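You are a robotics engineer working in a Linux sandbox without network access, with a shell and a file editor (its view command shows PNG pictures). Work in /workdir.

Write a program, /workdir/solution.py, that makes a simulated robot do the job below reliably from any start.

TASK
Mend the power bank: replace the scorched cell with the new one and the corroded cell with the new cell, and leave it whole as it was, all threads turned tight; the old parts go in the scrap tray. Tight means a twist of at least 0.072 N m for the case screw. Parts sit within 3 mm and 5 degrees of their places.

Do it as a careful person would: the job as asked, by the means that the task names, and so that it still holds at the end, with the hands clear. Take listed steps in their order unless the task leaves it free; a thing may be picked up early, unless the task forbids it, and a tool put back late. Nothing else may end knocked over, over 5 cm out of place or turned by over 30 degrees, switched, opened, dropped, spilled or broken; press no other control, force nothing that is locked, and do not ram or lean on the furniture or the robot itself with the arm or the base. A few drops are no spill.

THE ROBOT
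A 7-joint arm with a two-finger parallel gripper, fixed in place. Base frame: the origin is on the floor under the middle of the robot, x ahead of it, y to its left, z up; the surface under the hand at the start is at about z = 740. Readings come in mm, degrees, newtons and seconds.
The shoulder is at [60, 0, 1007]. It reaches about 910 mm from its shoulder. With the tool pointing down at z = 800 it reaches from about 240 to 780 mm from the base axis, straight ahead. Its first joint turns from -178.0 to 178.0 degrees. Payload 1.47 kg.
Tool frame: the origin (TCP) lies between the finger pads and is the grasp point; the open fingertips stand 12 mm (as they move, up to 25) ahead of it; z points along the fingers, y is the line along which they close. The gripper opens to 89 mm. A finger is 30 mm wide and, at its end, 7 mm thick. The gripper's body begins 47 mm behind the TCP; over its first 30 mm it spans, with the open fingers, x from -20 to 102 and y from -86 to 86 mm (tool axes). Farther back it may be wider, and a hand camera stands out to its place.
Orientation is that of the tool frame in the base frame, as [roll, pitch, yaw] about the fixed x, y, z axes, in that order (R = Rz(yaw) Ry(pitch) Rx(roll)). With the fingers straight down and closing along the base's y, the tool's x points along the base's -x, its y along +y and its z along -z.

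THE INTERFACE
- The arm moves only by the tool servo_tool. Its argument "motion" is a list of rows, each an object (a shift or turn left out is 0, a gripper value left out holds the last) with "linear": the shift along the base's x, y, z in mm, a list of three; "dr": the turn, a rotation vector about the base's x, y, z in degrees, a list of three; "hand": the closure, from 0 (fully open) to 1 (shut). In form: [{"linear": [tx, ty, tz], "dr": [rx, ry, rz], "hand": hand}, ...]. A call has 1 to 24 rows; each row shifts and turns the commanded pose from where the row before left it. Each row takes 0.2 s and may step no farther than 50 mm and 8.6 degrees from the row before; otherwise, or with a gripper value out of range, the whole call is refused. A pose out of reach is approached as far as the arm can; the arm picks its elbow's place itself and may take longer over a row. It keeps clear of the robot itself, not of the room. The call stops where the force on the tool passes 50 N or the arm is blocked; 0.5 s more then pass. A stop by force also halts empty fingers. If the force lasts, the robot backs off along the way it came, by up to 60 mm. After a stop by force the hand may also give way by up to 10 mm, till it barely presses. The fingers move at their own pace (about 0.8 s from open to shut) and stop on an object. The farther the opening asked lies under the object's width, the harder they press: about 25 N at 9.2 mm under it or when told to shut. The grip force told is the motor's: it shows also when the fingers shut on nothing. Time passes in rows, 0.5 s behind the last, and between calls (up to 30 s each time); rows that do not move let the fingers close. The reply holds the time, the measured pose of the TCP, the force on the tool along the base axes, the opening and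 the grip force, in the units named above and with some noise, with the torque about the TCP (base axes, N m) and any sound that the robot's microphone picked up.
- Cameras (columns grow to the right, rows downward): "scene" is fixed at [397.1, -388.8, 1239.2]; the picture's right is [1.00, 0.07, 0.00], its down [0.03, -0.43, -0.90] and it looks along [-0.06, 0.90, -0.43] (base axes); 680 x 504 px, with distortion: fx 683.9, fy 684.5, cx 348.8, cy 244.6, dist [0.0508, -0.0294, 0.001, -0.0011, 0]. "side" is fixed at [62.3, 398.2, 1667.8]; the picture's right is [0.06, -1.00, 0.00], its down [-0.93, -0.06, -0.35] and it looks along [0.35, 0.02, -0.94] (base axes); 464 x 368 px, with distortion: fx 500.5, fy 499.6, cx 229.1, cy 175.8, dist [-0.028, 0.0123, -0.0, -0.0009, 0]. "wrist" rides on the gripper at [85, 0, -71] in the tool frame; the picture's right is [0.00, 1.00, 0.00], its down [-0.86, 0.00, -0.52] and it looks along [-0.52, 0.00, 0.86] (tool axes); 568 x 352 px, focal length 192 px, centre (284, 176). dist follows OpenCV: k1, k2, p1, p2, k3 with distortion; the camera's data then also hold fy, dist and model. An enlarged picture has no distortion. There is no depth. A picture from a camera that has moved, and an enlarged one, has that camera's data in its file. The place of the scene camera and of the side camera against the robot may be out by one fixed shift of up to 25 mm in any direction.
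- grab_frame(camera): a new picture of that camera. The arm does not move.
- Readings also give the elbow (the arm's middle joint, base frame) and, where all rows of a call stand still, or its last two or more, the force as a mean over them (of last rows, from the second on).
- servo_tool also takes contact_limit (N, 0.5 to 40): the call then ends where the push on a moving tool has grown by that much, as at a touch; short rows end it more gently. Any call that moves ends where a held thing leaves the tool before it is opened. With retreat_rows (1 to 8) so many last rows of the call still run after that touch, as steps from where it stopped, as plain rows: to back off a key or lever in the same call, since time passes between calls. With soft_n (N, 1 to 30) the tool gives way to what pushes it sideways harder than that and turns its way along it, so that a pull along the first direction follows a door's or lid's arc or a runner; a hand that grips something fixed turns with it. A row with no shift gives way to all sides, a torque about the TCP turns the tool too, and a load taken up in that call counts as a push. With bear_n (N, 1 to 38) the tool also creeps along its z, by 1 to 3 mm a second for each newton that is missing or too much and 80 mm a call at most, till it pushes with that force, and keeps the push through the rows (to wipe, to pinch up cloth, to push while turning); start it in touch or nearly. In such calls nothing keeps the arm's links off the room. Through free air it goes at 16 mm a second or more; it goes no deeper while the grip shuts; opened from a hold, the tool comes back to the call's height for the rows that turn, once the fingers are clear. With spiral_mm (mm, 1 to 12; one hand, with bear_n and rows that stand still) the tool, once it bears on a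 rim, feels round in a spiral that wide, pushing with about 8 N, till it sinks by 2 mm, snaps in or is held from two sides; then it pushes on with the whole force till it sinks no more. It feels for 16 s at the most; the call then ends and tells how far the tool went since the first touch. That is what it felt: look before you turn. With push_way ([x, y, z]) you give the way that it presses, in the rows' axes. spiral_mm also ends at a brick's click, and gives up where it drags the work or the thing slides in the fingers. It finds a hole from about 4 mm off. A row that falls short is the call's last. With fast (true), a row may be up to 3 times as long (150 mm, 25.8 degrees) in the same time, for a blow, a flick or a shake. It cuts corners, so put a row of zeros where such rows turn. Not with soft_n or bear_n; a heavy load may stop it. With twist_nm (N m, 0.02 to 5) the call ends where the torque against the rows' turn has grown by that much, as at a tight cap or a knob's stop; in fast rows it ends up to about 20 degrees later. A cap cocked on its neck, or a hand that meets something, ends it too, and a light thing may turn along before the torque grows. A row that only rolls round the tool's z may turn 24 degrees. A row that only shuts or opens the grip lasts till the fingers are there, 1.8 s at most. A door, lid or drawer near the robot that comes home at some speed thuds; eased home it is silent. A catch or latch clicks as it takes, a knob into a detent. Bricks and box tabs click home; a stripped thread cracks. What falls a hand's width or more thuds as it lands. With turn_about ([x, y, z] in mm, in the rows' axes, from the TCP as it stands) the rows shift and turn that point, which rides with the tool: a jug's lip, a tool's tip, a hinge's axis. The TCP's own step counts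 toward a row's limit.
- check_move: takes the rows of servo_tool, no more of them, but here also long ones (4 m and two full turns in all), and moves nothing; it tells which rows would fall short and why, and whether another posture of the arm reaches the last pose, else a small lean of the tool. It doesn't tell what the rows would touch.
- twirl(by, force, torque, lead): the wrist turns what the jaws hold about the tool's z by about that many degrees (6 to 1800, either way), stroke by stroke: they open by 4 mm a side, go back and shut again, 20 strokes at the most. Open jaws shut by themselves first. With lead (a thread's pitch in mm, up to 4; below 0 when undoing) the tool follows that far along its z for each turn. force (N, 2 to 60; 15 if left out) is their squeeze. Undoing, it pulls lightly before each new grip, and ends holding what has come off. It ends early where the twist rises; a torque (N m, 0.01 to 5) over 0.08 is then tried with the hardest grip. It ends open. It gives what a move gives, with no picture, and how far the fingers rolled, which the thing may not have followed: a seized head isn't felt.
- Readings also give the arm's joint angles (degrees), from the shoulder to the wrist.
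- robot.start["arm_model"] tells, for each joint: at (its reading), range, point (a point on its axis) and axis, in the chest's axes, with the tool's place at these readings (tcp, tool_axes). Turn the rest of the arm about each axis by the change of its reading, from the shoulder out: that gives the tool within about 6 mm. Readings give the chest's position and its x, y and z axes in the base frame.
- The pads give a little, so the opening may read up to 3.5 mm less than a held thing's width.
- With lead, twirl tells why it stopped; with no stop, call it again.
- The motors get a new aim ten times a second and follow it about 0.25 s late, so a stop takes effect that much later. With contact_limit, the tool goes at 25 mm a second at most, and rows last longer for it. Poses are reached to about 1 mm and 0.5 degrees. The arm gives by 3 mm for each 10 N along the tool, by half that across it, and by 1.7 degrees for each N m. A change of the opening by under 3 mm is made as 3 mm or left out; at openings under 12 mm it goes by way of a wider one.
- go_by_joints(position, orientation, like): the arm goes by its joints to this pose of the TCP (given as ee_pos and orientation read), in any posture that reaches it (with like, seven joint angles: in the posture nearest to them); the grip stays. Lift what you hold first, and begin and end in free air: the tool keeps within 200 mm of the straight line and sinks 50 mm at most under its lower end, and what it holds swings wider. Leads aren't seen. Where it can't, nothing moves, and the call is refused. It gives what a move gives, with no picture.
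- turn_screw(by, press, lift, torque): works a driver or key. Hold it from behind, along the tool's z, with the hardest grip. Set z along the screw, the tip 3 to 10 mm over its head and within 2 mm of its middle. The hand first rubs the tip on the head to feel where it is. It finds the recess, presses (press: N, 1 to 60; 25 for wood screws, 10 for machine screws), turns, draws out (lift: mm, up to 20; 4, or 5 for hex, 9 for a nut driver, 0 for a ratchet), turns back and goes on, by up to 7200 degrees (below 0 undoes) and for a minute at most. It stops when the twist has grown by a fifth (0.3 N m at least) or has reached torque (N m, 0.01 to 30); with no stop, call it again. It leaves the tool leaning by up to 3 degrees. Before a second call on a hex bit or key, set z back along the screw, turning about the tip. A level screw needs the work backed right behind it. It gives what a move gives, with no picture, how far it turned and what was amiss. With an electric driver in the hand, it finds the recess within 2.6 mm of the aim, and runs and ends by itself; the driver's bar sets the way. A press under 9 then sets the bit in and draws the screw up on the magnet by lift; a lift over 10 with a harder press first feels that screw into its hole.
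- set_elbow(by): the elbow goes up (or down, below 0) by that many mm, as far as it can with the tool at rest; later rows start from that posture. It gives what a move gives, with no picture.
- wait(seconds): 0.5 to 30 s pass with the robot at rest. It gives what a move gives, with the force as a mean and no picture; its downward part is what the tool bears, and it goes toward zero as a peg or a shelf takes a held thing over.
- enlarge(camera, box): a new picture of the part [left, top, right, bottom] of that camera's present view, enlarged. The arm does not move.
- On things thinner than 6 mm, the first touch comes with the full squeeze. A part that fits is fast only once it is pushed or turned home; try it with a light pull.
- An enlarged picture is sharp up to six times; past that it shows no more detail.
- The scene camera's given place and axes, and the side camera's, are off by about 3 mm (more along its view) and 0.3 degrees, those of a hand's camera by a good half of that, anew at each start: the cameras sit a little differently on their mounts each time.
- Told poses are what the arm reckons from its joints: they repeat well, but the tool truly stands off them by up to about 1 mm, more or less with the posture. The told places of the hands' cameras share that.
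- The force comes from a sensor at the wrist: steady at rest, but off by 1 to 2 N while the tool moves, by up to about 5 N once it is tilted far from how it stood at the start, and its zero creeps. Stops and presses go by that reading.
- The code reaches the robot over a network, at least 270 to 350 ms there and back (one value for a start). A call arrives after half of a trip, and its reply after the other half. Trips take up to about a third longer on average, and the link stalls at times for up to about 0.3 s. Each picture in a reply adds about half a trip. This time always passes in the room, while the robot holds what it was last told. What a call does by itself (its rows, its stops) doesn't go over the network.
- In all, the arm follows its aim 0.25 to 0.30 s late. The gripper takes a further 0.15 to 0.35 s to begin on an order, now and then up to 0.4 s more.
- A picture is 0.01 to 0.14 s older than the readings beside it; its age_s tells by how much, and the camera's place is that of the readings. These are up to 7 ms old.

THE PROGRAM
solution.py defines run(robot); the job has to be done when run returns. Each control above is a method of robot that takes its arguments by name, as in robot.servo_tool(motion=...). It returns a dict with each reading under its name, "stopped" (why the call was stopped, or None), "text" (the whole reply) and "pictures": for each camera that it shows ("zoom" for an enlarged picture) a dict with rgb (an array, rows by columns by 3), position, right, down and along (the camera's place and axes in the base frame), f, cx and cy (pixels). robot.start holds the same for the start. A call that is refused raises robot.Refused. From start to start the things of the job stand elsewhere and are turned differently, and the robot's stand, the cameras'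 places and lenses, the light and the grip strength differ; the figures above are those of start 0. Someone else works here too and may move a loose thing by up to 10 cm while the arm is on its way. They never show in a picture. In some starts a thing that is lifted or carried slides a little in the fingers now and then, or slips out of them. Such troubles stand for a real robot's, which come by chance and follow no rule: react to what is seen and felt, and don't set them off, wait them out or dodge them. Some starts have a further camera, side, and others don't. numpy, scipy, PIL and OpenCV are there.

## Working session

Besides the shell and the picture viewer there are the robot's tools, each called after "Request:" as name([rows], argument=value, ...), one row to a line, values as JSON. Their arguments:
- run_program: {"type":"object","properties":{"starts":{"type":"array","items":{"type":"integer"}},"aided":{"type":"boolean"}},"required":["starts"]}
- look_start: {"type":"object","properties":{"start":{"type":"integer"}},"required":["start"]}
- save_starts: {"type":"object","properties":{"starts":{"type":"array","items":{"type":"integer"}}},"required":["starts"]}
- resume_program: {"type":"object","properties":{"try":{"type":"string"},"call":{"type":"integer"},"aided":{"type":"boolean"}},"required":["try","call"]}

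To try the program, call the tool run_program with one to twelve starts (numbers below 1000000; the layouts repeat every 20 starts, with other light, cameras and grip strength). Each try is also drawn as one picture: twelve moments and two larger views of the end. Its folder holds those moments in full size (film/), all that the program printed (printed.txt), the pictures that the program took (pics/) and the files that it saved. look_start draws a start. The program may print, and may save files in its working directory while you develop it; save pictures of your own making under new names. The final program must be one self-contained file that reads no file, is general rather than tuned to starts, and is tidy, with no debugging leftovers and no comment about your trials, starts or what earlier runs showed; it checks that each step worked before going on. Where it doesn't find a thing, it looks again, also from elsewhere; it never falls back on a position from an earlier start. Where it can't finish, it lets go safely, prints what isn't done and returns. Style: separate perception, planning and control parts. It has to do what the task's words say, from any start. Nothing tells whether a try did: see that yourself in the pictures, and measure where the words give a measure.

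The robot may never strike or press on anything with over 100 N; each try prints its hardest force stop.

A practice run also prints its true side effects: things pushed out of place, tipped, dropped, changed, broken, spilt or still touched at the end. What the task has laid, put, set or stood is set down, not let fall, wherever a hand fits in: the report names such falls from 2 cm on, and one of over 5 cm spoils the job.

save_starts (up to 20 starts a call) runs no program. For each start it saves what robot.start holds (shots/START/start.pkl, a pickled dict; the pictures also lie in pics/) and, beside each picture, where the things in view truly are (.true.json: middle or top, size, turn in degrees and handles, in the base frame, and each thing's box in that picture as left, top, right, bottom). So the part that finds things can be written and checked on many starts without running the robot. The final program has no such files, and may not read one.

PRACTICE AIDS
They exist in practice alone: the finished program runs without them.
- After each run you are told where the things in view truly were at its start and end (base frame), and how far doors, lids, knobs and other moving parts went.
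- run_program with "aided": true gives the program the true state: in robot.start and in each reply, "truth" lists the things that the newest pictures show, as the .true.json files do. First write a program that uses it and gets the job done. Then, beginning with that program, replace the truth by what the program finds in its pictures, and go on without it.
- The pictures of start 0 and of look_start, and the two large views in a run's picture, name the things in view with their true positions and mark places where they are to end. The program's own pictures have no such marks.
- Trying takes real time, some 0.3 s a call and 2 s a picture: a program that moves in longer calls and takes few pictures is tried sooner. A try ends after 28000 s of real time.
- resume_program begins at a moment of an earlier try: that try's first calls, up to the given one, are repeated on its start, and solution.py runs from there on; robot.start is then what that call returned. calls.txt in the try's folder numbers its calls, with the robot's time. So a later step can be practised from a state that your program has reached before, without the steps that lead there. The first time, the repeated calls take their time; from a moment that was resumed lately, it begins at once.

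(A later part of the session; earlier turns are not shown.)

View /workdir/tmp/a.png

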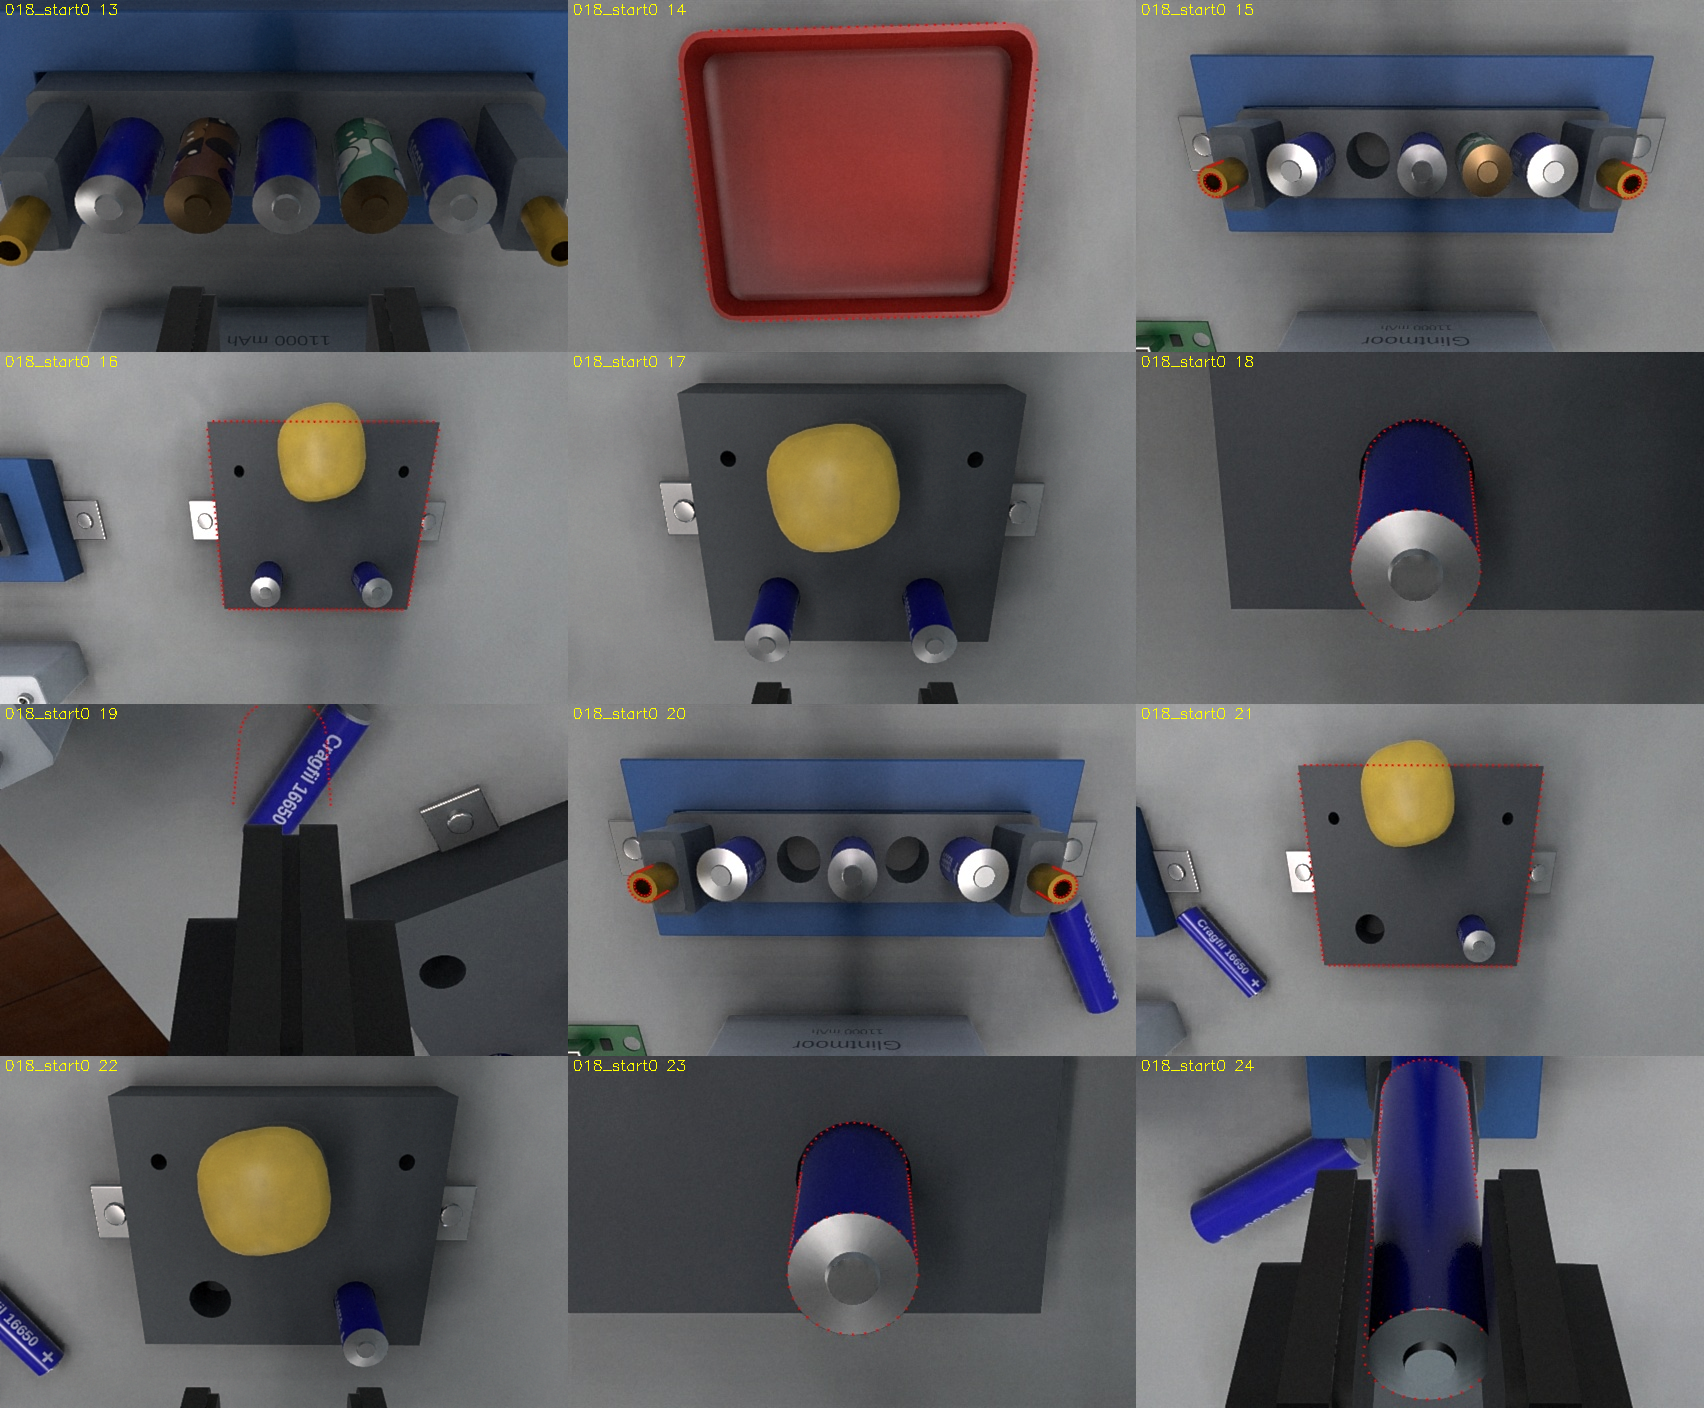

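```bash
cd /workdir && ls -la . src dev && wc -l src/*.py && cat src/a_geometry.py src/b_vision.py
```

```text
.:
total 96
drwxr-xr-x 10 agent agent  4096 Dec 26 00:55 .
drwxr-xr-x 22 root  root   4096 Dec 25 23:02 ..
drwxr-xr-x  3 agent agent  4096 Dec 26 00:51 dev
drwxr-xr-x  2 agent agent  4096 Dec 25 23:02 pics
drwxr-xr-x 49 agent agent  4096 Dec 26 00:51 runs
drwxr-xr-x 22 agent agent  4096 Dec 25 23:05 shots
-rw-r--r--  1 agent agent 55048 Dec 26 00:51 solution.py
drwxr-xr-x  2 agent agent  4096 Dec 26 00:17 src
drwxr-xr-x  2 agent agent  4096 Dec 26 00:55 src_old
drwxr-xr-x  3 agent agent  4096 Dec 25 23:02 start0
drwxr-xr-x  2 agent agent  4096 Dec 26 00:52 tmp

dev:
total 132
drwxr-xr-x  3 agent agent  4096 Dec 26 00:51 .
drwxr-xr-x 10 agent agent  4096 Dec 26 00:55 ..
drwxr-xr-x  2 agent agent  4096 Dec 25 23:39 __pycache__
-rw-r--r--  1 agent agent   387 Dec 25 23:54 build.py
-rw-r--r--  1 agent agent 10917 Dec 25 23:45 core.py
-rw-r--r--  1 agent agent  4432 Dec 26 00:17 hooks.py
-rwxr-xr-x  1 agent agent   486 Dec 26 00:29 lg.sh
-rw-r--r--  1 agent agent  5167 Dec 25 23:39 lib.py
-rw-r--r--  1 agent agent   688 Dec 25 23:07 mont.py
-rw-r--r--  1 agent agent   682 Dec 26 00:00 show.py
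-rw-r--r--  1 agent agent 48880 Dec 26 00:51 sol.py
-rw-r--r--  1 agent agent   890 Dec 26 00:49 util.py
-rw-r--r--  1 agent agent  1055 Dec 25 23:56 x1.py
-rw-r--r--  1 agent agent  1906 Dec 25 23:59 x2.py
-rw-r--r--  1 agent agent  1397 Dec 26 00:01 x3.py
-rw-r--r--  1 agent agent   756 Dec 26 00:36 x4.py
-rw-r--r--  1 agent agent   690 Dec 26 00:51 x5.py
-rw-r--r--  1 agent agent  1040 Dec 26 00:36 xs.py

src:
total 68
drwxr-xr-x  2 agent agent  4096 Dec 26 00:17 .
drwxr-xr-x 10 agent agent  4096 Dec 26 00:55 ..
-rw-r--r--  1 agent agent  6379 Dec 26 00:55 a_geometry.py
-rw-r--r--  1 agent agent 11762 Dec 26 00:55 b_vision.py
-rw-r--r--  1 agent agent  9877 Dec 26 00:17 c_finders.py
-rw-r--r--  1 agent agent  3597 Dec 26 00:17 d_planning.py
-rw-r--r--  1 agent agent  5650 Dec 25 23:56 e_control.py
-rw-r--r--  1 agent agent 12640 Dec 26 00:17 f_job.py
  187 src/a_geometry.py
  246 src/b_vision.py
  214 src/c_finders.py
   81 src/d_planning.py
  130 src/e_control.py
  267 src/f_job.py
 1125 total
"""Mends the power bank: opens it, changes the two bad cells, closes it and tightens its screws.

The file has five parts: geometry, perception, planning, control and the job itself.
Lengths are in mm, angles in degrees, forces in N and torques in N m.
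"""
import cv2
import numpy as np
from scipy.ndimage import gaussian_filter1d, map_coordinates
from scipy.spatial.transform import Rotation


class Trouble(Exception):
    """A step that cannot be finished."""


class Setback(Exception):
    """A step that went wrong and can be tried again."""


# ======================================================================================================================
# Geometry
# ======================================================================================================================

UP = np.array([0.0, 0.0, 1.0])


def turn(vector):
    """Rotation matrix of a rotation vector."""
    return Rotation.from_rotvec(np.array(vector, float), degrees=True).as_matrix()


def turn_of(matrix):
    return Rotation.from_matrix(matrix).as_rotvec(degrees=True)


def length(v):
    return float(np.linalg.norm(v))


def unit(v):
    v = np.asarray(v, float)
    return v / np.maximum(np.linalg.norm(v, axis=-1, keepdims=True), 1e-9)


def wrap(angle, period=360.0):
    return (angle + period / 2) % period - period / 2


def bearing(v):
    return float(np.degrees(np.arctan2(v[1], v[0])))


class Pose:
    """A rigid frame: origin p and axes R (columns). Calling it maps points out of the frame."""

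    def __init__(self, p=(0, 0, 0), R=None):
        self.p = np.array(p, float)
        self.R = np.eye(3) if R is None else np.array(R, float)

    @staticmethod
    def level(p, yaw):
        return Pose(p, turn([0, 0, yaw]))

    @staticmethod
    def down(p, yaw):
        """The tool with its fingers straight down and its camera towards yaw."""
        return Pose(p, turn([0, 0, yaw]) @ turn([180, 0, 0]))

    def __call__(self, points):
        return np.asarray(points, float) @ self.R.T + self.p

    def __mul__(self, other):
        return Pose(self(other.p), self.R @ other.R)

    def inv(self):
        return Pose(-self.R.T @ self.p, self.R.T)

    def shifted(self, d):
        """Moved along the outer frame's axes."""
        return Pose(self.p + d, self.R)

    def raised(self, dz):
        return self.shifted(dz * UP)

    def at_height(self, z):
        return self.raised(z - self.p[2])

    def nudged(self, shift, spin=(0, 0, 0)):
        """Moved and turned in its own axes."""
        return self * Pose(shift, turn(spin))

    def swung(self, spin, about):
        """Turned in the outer frame's axes round a point."""
        R = turn(spin)
        return Pose(about + R @ (self.p - about), R @ self.R)

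    @property
    def yaw(self):
        return bearing(self.R[:, 0])

    @property
    def tilt(self):
        return float(np.degrees(np.arccos(min(1.0, abs(self.R[2, 2])))))


class Box:
    """A block between two corners in a frame."""

    def __init__(self, pose, low, high):
        self.pose, self.low, self.high = pose, np.array(low, float), np.array(high, float)

    @staticmethod
    def upright(pose, half, top, foot=0.0):
        return Box(pose, (-half[0], -half[1], foot), (half[0], half[1], top))

    def skin(self, step=1e3):
        """Points on its faces, no more than step apart: by default its corners."""
        axes = [np.linspace(a, b, int((b - a) / step) + 2) for a, b in zip(self.low, self.high)]
        points = np.stack(np.meshgrid(*axes), -1).reshape(-1, 3)
        return self.pose(points[((points == self.low) | (points == self.high)).any(1)])

    def hides(self, eye, points):
        into = self.pose.inv()
        start = into(eye)
        way = into(points) - start
        way[np.abs(way) < 1e-9] = 1e-9
        a, b = (self.low - start) / way, (self.high - start) / way
        enter, leave = np.minimum(a, b).max(-1), np.maximum(a, b).min(-1)
        return (enter < leave) & (leave > 0) & (enter < 1 - 0.7 / np.linalg.norm(way, axis=-1))


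# The robot.
SHOULDER = np.array([60.0, 0.0, 1007.0])
TABLE = 740.0
WIDEST = 88.9
WRIST_BEHIND, WRIST_ASIDE, STRETCH = 247.0, 76.0, 632.0
CAMERA = Pose((85, 0, -71), np.array([(0, 1, 0), (-0.856, 0, -0.517), (-0.517, 0, 0.856)]).T)

# The power bank, in a frame on the table under its middle: x along it, y away from the robot.
FIXTURE_HALF, FIXTURE_TOP = (87.5, 33.7), 26.2
DECK = 40.0
CASE_HALF = (69.5, 16.0)
POST_HALF, POST_TOP = (7.5, 12.0), 76.0
STANDOFF_TOP, STANDOFF_RADIUS = 92.0, 4.0
SCREWS = (-59.4, 59.4)
SOCKETS = (-42.4, -21.2, 0.0, 21.2, 42.4)
SOCKET_FLOOR = 10.0

# The loose parts, each in a frame at the middle of its underside.
COVER_HALF, COVER_HEIGHT = (69.45, 15.75), 56.0
PORT, PORT_HALF = 30.0, (6.5, 2.6)
BOARD_HALF, BOARD_THICKNESS, BOARD_HEIGHT, BOARD_HOLE = (66.0, 12.0), 1.6, 15.0, 5.3
COIL_WIDTH = 13.0
CELL_RADIUS, CELL_SHOULDER, CELL_LENGTH = 8.0, 63.5, 65.0
HEAD_WIDTH, HEAD_HEIGHT, RECESS, PITCH, THREAD = 9.0, 4.0, 2.3, 0.8, 4.85
DRIVER_LENGTH, SHANK_LENGTH, SHANK_RADIUS = 97.0, 45.0, 3.0
HANDLE_OFFSET, HANDLE_WIDTH = (6.0, 3.4), 34.0

# The holder and the tray, each in a frame on the table under its middle.
HOLDER_HALF, HOLDER_TOP, HOLDER_FLOOR = (60.0, 50.0), 30.0, 4.0
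CELL_HOLES, DRIVER_HOLE, SPARE_HOLES = ((-30, -28), (30, -28)), (0, 28), ((-45, 28), (45, 28))
TRAY_HALF, TRAY_TOP, TRAY_FLOOR = (65.0, 50.0), 30.0, 2.0


def finger_tip(gap):
    """How far the fingertips stand ahead of the TCP at this opening."""
    return float(np.interp(gap, (0, 9, 24, 40, 55, 70, WIDEST), (24.7, 25.2, 25.2, 24.2, 22.4, 19.0, 12.0)))


def gripper_boxes(tool, gap):
    """Boxes round the fingers, their linkage and the gripper's body."""
    g, tip = gap / 2, finger_tip(gap)
    boxes = [Box(tool, (-30, -53, -85), (30, 53, -46)), Box(tool, (-58, -55, -250), (36, 55, -85))]
    for s in (-1, 1):
        for thickness, back, front in ((7.5, 24, 0), (14, 48, 16), (21, 60, 44), (37, 72, 56), (53, 120, 66)):
            ys = s * g, s * (g + thickness)
            boxes.append(Box(tool, (-16.5, min(ys), tip - back), (16.5, max(ys), tip - front)))
    return boxes


def hand_points(gap):
    """Points all over the hand and its camera, in the tool's frame."""
    boxes = gripper_boxes(Pose(), gap) + [Box(Pose(), (36, -17, -145), (110, 17, -62))]
    return np.vstack([box.skin(4) for box in boxes])



# ======================================================================================================================
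# Perception: pictures, outlines and the two ways of matching them
# ======================================================================================================================

CUES = {
    'light': (1 / 3, 1 / 3, 1 / 3),
    'dark': (-1 / 3, -1 / 3, -1 / 3),
    'blue': (-1.0, 0.0, 1.0),
    'green': (-0.6, 1.0, -0.4),
    'yellow': (0.6, 0.4, -1.0),
    'red': (1.0, -0.6, -0.4),
    'any': (0.0, 0.0, 0.0),
}


def ramp(value, low, high):
    return np.clip((value - low) / (high - low), 0, 1)


def evidence(rgb, colour):
    """From 0 to 1: how surely white-balanced pixels have this colour."""
    r, g, b = np.moveaxis(rgb, -1, 0)

    def over(one, other):
        return (one - other) / (one + other + 0.03)

    return {
        'blue': lambda: ramp(over(b, r), 0.15, 0.28),
        'red': lambda: ramp(over(r, g), 0.27, 0.37),
        'green': lambda: ramp(over(g, r), 0.08, 0.18) * ramp(over(g, b), 0.04, 0.12),
        'yellow': lambda: ramp(over(g, b), 0.2, 0.32) * ramp(over(g, r), -0.2, -0.14),
        'dark': lambda: ramp(-(r + g + b) / 3, -0.7, -0.55) * ramp(-np.abs(over(b, r)), -0.25, -0.15),
    }[colour]()


class Outline:
    """Points on edges, each with its tangent, its outward way and the colour step across it."""

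    def __init__(self, points, tangents, outward, cue):
        self.points = np.asarray(points, float).reshape(-1, 3)
        self.tangents, self.outward, self.cue = (
            np.broadcast_to(np.asarray(a, float), self.points.shape)
            for a in (tangents, outward, CUES[cue] if isinstance(cue, str) else cue))

    def parts(self):
        return self.points, self.tangents, self.outward, self.cue

    def __add__(self, other):
        return Outline(*(np.vstack(pair) for pair in zip(self.parts(), other.parts())))

    def __getitem__(self, keep):
        return Outline(*(a[keep] for a in self.parts()))

    def facing(self, eye, towards=True):
        return self[((self.outward * (eye - self.points)).sum(1) > 0) == towards]


def joined(outlines):
    return Outline(*(np.vstack(parts) for parts in zip(*(outline.parts() for outline in outlines))))


def segment(a, b, outward, cue, step=2.0):
    a, b = np.array(a, float), np.array(b, float)
    n = max(2, int(length(b - a) / step))
    return Outline(a + np.outer((np.arange(n) + 0.5) / n, b - a), unit(b - a), outward, cue)


def rectangle(centre, half, cue, trim=1.0, step=2.0):
    (x, y, z), (a, b) = centre, half
    return joined(segment((x - a + trim, y + s * b, z), (x + a - trim, y + s * b, z), (0, s, 0), cue, step)
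                  + segment((x + s * a, y - b + trim, z), (x + s * a, y + b - trim, z), (s, 0, 0), cue, step)
                  for s in (-1, 1))


def circle(centre, radius, cue, n=24):
    a = np.arange(n) * 2 * np.pi / n
    outward = np.stack([np.cos(a), np.sin(a), 0 * a], 1)
    return Outline(centre + radius * outward, np.cross(UP, outward), outward, cue)


def flanks(foot, height, radius, eye, cue, step=2.0):
    """The two sides of an upright cylinder as seen from eye."""
    foot = np.array(foot, float)
    sight = (eye - foot) * [1, 1, 0]
    angle = np.degrees(np.arccos(min(1.0, radius / max(length(sight), 1e-6))))
    ways = [turn([0, 0, s * angle]) @ unit(sight) for s in (-1, 1)]
    return joined(segment(foot + radius * w, foot + radius * w + height * UP, w, cue, step) for w in ways)


def told_camera(picture):
    axes = np.array([picture['right'], picture['down'], picture['along']]).T
    return Pose(picture['position'], Rotation.from_matrix(axes).as_matrix())


class View:
    """A picture, white-balanced so that the bare table is 1, with its camera and the boxes that block its sight."""

    def __init__(self, picture, camera, white=None, boxes=(), tool=None):
        self.camera, self.boxes, self.tool = camera, list(boxes), tool
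        self.f = picture['f']
        self.centre = np.array([picture['cx'], picture['cy']]) - 0.5
        self.k = picture.get('dist', (0, 0))[:2]
        self.raw = np.asarray(picture['rgb'], np.float32)
        if white is None:
            brightness = self.raw.sum(-1)
            white = np.median(self.raw[brightness >= np.percentile(brightness, 65)], axis=0)
        self.rgb = self.raw / np.maximum(white, 1)
        self.size = np.array(self.raw.shape[1::-1])

    def project(self, points, camera=None):
        local = (camera or self.camera).inv()(points)
        flat = local[..., :2] / np.maximum(local[..., 2:], 1e-3)
        r2 = np.minimum((flat ** 2).sum(-1, keepdims=True), 1.0)
        return self.centre + self.f * flat * (1 + self.k[0] * r2 + self.k[1] * r2 ** 2)

    def shows(self, points, boxes=()):
        pixels = self.project(points)
        seen = np.all((pixels > 2) & (pixels < self.size - 3), axis=-1)
        for box in self.boxes + list(boxes):
            seen[seen] = ~box.hides(self.camera.p, points[seen])
        return seen

    def colours(self, pixels, image=None):
        image = self.rgb if image is None else image
        where = [pixels[..., 1], pixels[..., 0]]
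        return np.stack([map_coordinates(image[..., c], where, order=1, mode='nearest') for c in range(3)], -1)

    def from_above(self, centre, radius, step):
        """The level plane through centre as a map: its points, their colours and which of them are in sight."""
        axis = np.arange(-radius, radius + step / 2, step)
        points = np.stack(np.meshgrid(axis, axis, [0.0]), -1)[:, :, 0] + centre
        spread = 0.4 * step * self.f / length(centre - self.camera.p)
        smooth = cv2.GaussianBlur(self.rgb, (0, 0), max(0.5, spread))
        return points, self.colours(self.project(points), smooth), self.shows(points)

    def normals(self, pose, outline):
        """Pixels of the outline's points and its outward normals there."""
        pixels = self.project(pose(outline.points))
        along = unit(self.project(pose(outline.points + 0.1 * outline.tangents)) - pixels)
        normal = np.stack([-along[:, 1], along[:, 0]], 1)
        outward = self.project(pose(outline.points + 0.1 * outline.outward)) - pixels
        return pixels, normal * np.where((normal * outward).sum(1) < 0, -1, 1)[:, None]

    def edges(self, pose, outline, reach):
        """The best colour step within reach of each outline point: its pixel, normal, weight and pixels per mm."""
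        pixels, normal = self.normals(pose, outline)
        scale = self.f / np.linalg.norm(pose(outline.points) - self.camera.p, axis=1)
        span = np.maximum(reach * scale, 1.5)
        steps = np.arange(-2 * np.ceil(span.max()) - 6, 2 * np.ceil(span.max()) + 7) / 2
        line = pixels[:, None] + steps[None, :, None] * normal[:, None]
        side = np.stack([-normal[:, 1], normal[:, 0]], 1)[:, None]
        profile = sum(self.colours(line + k * side) for k in (-1, 0, 1)) / 3
        slope = -2 * gaussian_filter1d(profile, 1.8, axis=1, order=1, mode='nearest')
        strength = np.where(outline.cue.any(1)[:, None], (slope * outline.cue[:, None]).sum(-1),
                            np.sqrt((slope ** 2).mean(-1)))
        peak = (strength >= np.roll(strength, 1, 1)) & (strength >= np.roll(strength, -1, 1))
        near = np.clip(1 - 0.6 * (steps / span[:, None]) ** 2, 0, 1) * (np.abs(steps) <= span[:, None])
        merit = np.sqrt(np.maximum(strength, 0)) * near * peak
        best = np.clip(merit.argmax(1), 1, len(steps) - 2)
        before, top, after = (strength[np.arange(len(best)), best + k] for k in (-1, 0, 1))
        offset = steps[best] + 0.25 * np.clip((before - after) / np.minimum(before - 2 * top + after, -1e-9), -1, 1)
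        weight = ramp(top, 0.006, 0.026) * (merit.max(1) > 0)
        return pixels + offset[:, None] * normal, normal, weight, scale


def fit(place, sigma, reaches):
    """Fits outlines to the edges in pictures by the parameters x, each of them held to 0 by its sigma.

    place(x) lists (view, camera, pose, outline, boxes that hide it). Returns x and the share of edge points met.
    """
    sigma = np.array(sigma, float)
    x = np.zeros(len(sigma))
    share = 0.0
    for reach in reaches:
        found = {}
        for k, (view, camera, pose, outline, boxes) in enumerate(place(x)):
            view.camera = camera
            outline = outline[view.shows(pose(outline.points), boxes)]
            if len(outline.points):
                found[k] = (outline.points, *view.edges(pose, outline, reach))
        if sum(len(f[0]) for f in found.values()) < 8:
            return x, 0.0

        def misses(x):
            placed = place(x)
            return np.concatenate([
                ((placed[k][0].project(placed[k][2](points), placed[k][1]) - pixels) * normal).sum(1) / scale
                for k, (points, pixels, normal, _, scale) in found.items()])

        weight = np.concatenate([f[3] for f in found.values()])
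        miss = misses(x)
        slope = np.stack([(misses(x + 0.01 * e) - miss) / 0.01 for e in np.eye(len(x))], 1)
        for _ in range(4):
            w = np.sqrt(weight / (1 + (miss / (0.3 * reach)) ** 2)) / 0.4
            x = x - np.linalg.lstsq(np.vstack([slope * w[:, None], np.diag(1 / sigma)]),
                                    np.concatenate([miss * w, x / sigma]), rcond=None)[0]
            miss = misses(x)
        share = float(np.mean((np.abs(miss) < reach) & (weight > 0.2)))
    return x, share


def fit_pose(views, guess, model, sigma, reaches=(3.0, 1.5, 0.8, 0.6), pivot=None, boxes=()):
    """Refines a thing's pose. model(eye) gives its outline; sigma holds three shifts and three turns of the pivot."""
    outlines = [model(guess.inv()(view.camera.p)) for view in views]
    pivot = pivot or guess
    rest = pivot.inv() * guess

    def pose(x):
        return pivot.nudged(x[:3], x[3:]) * rest

    x, share = fit(lambda x: [(v, v.camera, pose(x), o, boxes) for v, o in zip(views, outlines)], sigma, reaches)
    return pose(x), share


def search(view, centre, radius, colour, pattern, size, step=2.0, yaws=range(0, 180, 3), count=1):
    """The best places, within radius of centre and at its height, for a pattern of one colour: (score, pose) each.

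    pattern(x, y) is above 0 where the colour belongs and below 0 where it must not be; size is its radius.
    """
    points, rgb, seen = view.from_above(np.asarray(centre, float), radius + size, step)
    found = (evidence(rgb, colour) * seen).astype(np.float32)
    axis = np.arange(-np.ceil(size / step), np.ceil(size / step) + 1) * step
    x, y = np.meshgrid(axis, axis)
    scores = []
    for yaw in np.radians(yaws):
        signs = pattern(x * np.cos(yaw) + y * np.sin(yaw), y * np.cos(yaw) - x * np.sin(yaw))
        kernel = (signs > 0) / np.sum(signs > 0) - (signs < 0) / np.sum(signs < 0)
        scores.append(cv2.filter2D(found, -1, kernel.astype(np.float32), borderType=cv2.BORDER_CONSTANT))
    best = np.where(np.linalg.norm(points - centre, axis=-1) <= radius, np.max(scores, 0), -1)
    places = []
    for _ in range(count):
        i, j = np.unravel_index(best.argmax(), best.shape)
        places.append((float(best[i, j]), Pose.level(points[i, j], yaws[int(np.argmax([s[i, j] for s in scores]))])))
        best[np.linalg.norm(points - points[i, j], axis=-1) < size] = -1
    return places


def slab(half, rim, hollow=(0, 0)):
    """The pattern of a rectangle with a bare rim round it, and its radius."""
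    def pattern(x, y):
        beyond = np.maximum(np.abs(x) - half[0], np.abs(y) - half[1])
        inside = (beyond <= 0) & ((np.abs(x) >= hollow[0]) | (np.abs(y) >= hollow[1]))
        return 1.0 * inside - ((beyond > 0) & (beyond <= rim))
    return pattern, length(np.add(half, rim))
```

```bash
cd /workdir && cat src/c_finders.py
```

```text
# ======================================================================================================================
# Perception: the things of the job
# ======================================================================================================================

LEVEL = 0.02  # sigma of what a thing's support does not let change


def fixture_candidates(views):
    """Places that look like the blue fixture in far pictures, the likeliest first."""
    places = [place for view in views for place in search(
        view, (*SHOULDER[:2], TABLE + 18), 800, 'blue', *slab(FIXTURE_HALF, 40), 6.0, range(0, 180, 15), 2)]
    backed = [(sum(s for s, other in places if length(other.p - pose.p) < 70) + score, pose) for score, pose in places]
    chosen = []
    for score, pose in sorted(backed, key=lambda place: -place[0]):
        if score > 0.2 and all(length(other.p - pose.p) > 100 for other in chosen):
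            chosen.append(pose)
    return chosen


def fixture_outline(eye):
    return rectangle((0, 0, FIXTURE_TOP), FIXTURE_HALF, 'blue', 2, 3).facing(eye, False)


def closed_bank(frame):
    return [box(frame, (-71, -17, FIXTURE_TOP - 5), (71, 17, DECK + COVER_HEIGHT + 1))]


def find_fixture(view, near):
    """The bank's frame from a picture taken above it, with y away from the robot, or None."""
    (score, pose), = search(view, (*near[:2], TABLE + FIXTURE_TOP), 200, 'blue', *slab(FIXTURE_HALF, 12, (78, 22)))
    if score < 0.4:
        return None
    away = pose.R[:, 1] @ (pose.p - SHOULDER) > 0
    frame = pose.at_height(TABLE).nudged((0, 0, 0), (0, 0, 0 if away else 180))
    outline = fixture_outline(frame.inv()(view.camera.p))

    def moved(x):
        return frame.nudged((x[0], x[1], 0), (0, 0, x[2]))

    x, share = fit(lambda x: [(view, view.camera, moved(x), outline, closed_bank(frame))], (9, 9, 5), (8, 5, 4))
    return moved(x) if share > 0.5 else None


def table_white(view, frame):
    """The colour of the bare table round the fixture."""
    points = frame(rectangle((0, 0, 0), np.add(FIXTURE_HALF, 45), 'any', step=4).points)
    return np.median(view.colours(view.project(points[view.shows(points)]), view.raw), axis=0)


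def cover_outline(eye):
    top = COVER_HEIGHT
    ports = joined(rectangle((s * PORT, 0, top), PORT_HALF, 'dark', 0.8, 1) for s in (-1, 1))
    return ports + rectangle((0, 0, top), COVER_HALF, 'any', 5, 3)


def calibrate(views, frame, height_sigma):
    """Fits the hand camera's mount, the fixture and the case together, to pictures from several sides.

    Returns the mount's error, the fixture's frame, the case's frame and the share of edges met.
    """
    outlines = [fixture_outline(frame.inv()(view.camera.p)) for view in views]
    top = cover_outline(None)

    def frames(x):
        fixture = frame.nudged(x[6:9], (0, 0, x[9]))
        return fixture, fixture.nudged((x[10], x[11], 0), (0, 0, x[12]))

    def place(x):
        fixture, case = frames(x)
        placed = []
        for view, outline in zip(views, outlines):
            camera = view.told.nudged(x[:3], x[3:6])
            placed += [(view, camera, fixture, outline, closed_bank(case)),
                       (view, camera, case.raised(DECK), top, ())]
        return placed

    x, share = fit(place, (3, 3, 3, 0.6, 0.3, 0.3, 4, 4, height_sigma, 1, 1, 1, 0.5), (6, 4, 2, 1, 0.6))
    return (x[:6], *frames(x), share)


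def holder_outline(eye):
    return rectangle((0, 0, HOLDER_TOP), HOLDER_HALF, 'dark', 2, 3).facing(eye, False)


def spot_holder(view, frame):
    """Roughly where the dark block with the new cells and the screwdriver is, or None."""
    (score, pose), = search(view, frame((0, 0, HOLDER_TOP / 2)), 380, 'dark', *slab(HOLDER_HALF, 25), 4.0)
    return pose.at_height(frame.p[2]) if score > 0.4 else None


def find_holder(view, near):
    """The block's frame from a picture taken above it, or None."""
    (score, pose), = search(view, near((0, 0, HOLDER_TOP)), 50, 'dark', *slab(HOLDER_HALF, 8, (48, 38)))
    pose, share = fit_pose([view], pose.at_height(near.p[2]), holder_outline, (5, 5, LEVEL, LEVEL, LEVEL, 3), (5, 3, 1))
    return pose if score > 0.4 and share > 0.4 else None


def spot_driver(view, near, radius):
    """Roughly where the screwdriver's yellow cap is, or None."""
    (score, pose), = search(view, near, radius, 'yellow', *slab((15, 15), 14), yaws=(0, 45))
    return pose.p if score > 0.4 else None


def find_cap(view, near, yaw):
    """The middle of the screwdriver's cap from above, turned so that y crosses its flats, near to this yaw."""
    points, rgb, seen = view.from_above(near, 32, 0.25)
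    count, labels, stats, _ = cv2.connectedComponentsWithStats(((evidence(rgb, 'yellow') > 0.5) & seen).astype('uint8'))
    if count < 2 or stats[1:, cv2.CC_STAT_AREA].max() * 0.25 ** 2 < 600:
        return None
    cap = points[labels == 1 + stats[1:, cv2.CC_STAT_AREA].argmax()]
    across = min(yaw + np.arange(-45, 45), key=lambda a: np.ptp(cap @ turn([0, 0, a])[:, 1]))
    local = cap @ turn([0, 0, across])
    return Pose.level(turn([0, 0, across]) @ (local.min(0) + local.max(0)) / 2, across)


def find_tip(view, reach):
    """The held screwdriver's tip in the tool's frame, seen against something light; reach is its z there."""
    axis = np.arange(-16, 16, 0.1)
    points = np.stack(np.meshgrid(axis, axis, [reach]), -1)[:, :, 0]
    light = view.colours(view.project(view.tool(points))).mean(-1)
    dark = (light < 0.55 * np.percentile(light, 80)) & view.shows(view.tool(points.reshape(-1, 3))).reshape(light.shape)
    count, labels, stats, _ = cv2.connectedComponentsWithStats(dark.astype('uint8'))
    blades = [k for k in range(1, count) if stats[k, cv2.CC_STAT_AREA] > 800 and 45 < stats[k, cv2.CC_STAT_HEIGHT] < 95]
    if not blades:
        return None
    blade = min((points[labels == k] for k in blades), key=lambda blade: abs(blade[:, 1].mean()))
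    end = blade[:, 0].max()
    return np.array([end, blade[blade[:, 0] > end - 5, 1].mean(), reach])


def standoff_outline(eye):
    return joined(circle((x, 0, STANDOFF_TOP), STANDOFF_RADIUS, 'yellow').facing(eye, False)
                  + circle((x, 0, STANDOFF_TOP), 2.3, 'dark', 16)
                  + flanks((x, 0, POST_TOP + 3), 12, STANDOFF_RADIUS, eye, 'yellow', 1.5) for x in SCREWS)


def board_outline(eye):
    edge = rectangle((0, 0, BOARD_THICKNESS), BOARD_HALF, 'green', 1.5, 3)
    near = ((edge.outward * (eye - edge.points)).sum(1) > 0)[:, None]
    holes = joined(circle((x, 0, BOARD_THICKNESS), BOARD_HOLE, np.negative(CUES['green']), 16) for x in SCREWS)
    return Outline(edge.points - near * BOARD_THICKNESS * UP, *edge.parts()[1:]) + holes.facing(eye)


def cell_outline(eye, foot=0.0, colour='blue'):
    """A cell from the height foot upwards."""
    rim = circle((0, 0, CELL_SHOULDER), CELL_RADIUS, 'any', 32)
    sides = flanks((0, 0, foot + 2), CELL_SHOULDER - foot - 4, CELL_RADIUS, eye, colour, 1.5)
    return rim + sides + circle((0, 0, foot), CELL_RADIUS, colour, 48).facing(eye)


def tray_outline(eye):
    return rectangle((0, 0, TRAY_TOP), TRAY_HALF, 'red', 12, 3).facing(eye, False)


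def spot_tray(view, near, radius):
    (score, pose), = search(view, near + 0.6 * TRAY_TOP * UP, radius, 'red', *slab(TRAY_HALF, 25), 4.0)
    return pose.at_height(near[2]) if score > 0.3 else None


def spot_board(view, near, radius):
    (score, pose), = search(view, near + BOARD_THICKNESS * UP, radius, 'green', *slab(BOARD_HALF, 8), 1.5)
    return pose.at_height(near[2]) if score > 0.35 else None


def spot_cover(view, near, radius):
    def ports(x, y):
        beyond = np.maximum(np.abs(np.abs(x) - PORT) - PORT_HALF[0], np.abs(y) - PORT_HALF[1])
        return 1.0 * (beyond <= 0) - ((beyond > 2) & (np.abs(x) < 50) & (np.abs(y) < 13))

    (score, pose), = search(view, near + COVER_HEIGHT * UP, radius, 'dark', ports, 52, 1.0)
    return pose.at_height(near[2]) if score > 0.3 else None


def spot_standing(view, near, radius, foot, colour):
    """Cells of one colour that stand at near's height and show from the height foot up: their poses."""
    axis = np.arange(-radius, radius + 1, 1.5)
    places = (np.stack(np.meshgrid(axis, axis, [0.0]), -1) + near).reshape(-1, 1, 3)
    toward = unit((view.camera.p - places) * [1, 1, 0])
    side = np.cross(UP, toward)
    heights = np.linspace(foot + 2, CELL_SHOULDER - 2, 6)[:, None] * UP

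    def share(points):
        return evidence(view.colours(view.project(points)), colour).mean(1)

    score = sum(share(places + heights + CELL_RADIUS * (0.7 * toward + s * 0.7 * side)) / 2
                - share(places + heights + s * (CELL_RADIUS + 2) * side) / 2 for s in (-1, 1))
    found = []
    while score.max() > 0.55:
        best = places[score.argmax(), 0]
        found.append(Pose(best))
        score[np.linalg.norm(places[:, 0] - best, axis=1) < 30] = 0
    return found


def cell_kinds(view, case):
    """What stands in each socket: 'good', 'scorched' or 'corroded', seen from the side."""
    kinds = []
    for x in SOCKETS:
        toward = unit((case.inv()(view.camera.p) - (x, 0, 0)) * [1, 1, 0])
        points = [(x, 0, z) + CELL_RADIUS * turn([0, 0, a]) @ toward
                  for a in range(-40, 41, 10) for z in range(46, 72, 2)]
        r, g, b = np.median(view.colours(view.project(case(points))), axis=0)
        kinds.append('good' if b > 1.4 * max(r, g) else 'scorched' if r > g else 'corroded')
    return kinds


def bare_table(view, frame, radius=330, step=5.0):
    """Points on the table round the frame, and for each the distance to the nearest place that is not bare."""
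    points, rgb, seen = view.from_above(frame.p, radius, step)
    light = rgb.mean(-1)
    bare = seen & (light > 0.62) & (np.ptp(rgb, axis=-1) < 0.13 * light)
    return points, step * cv2.distanceTransform(np.pad(bare, 1).astype('uint8'), cv2.DIST_L2, 5)[1:-1, 1:-1]
```

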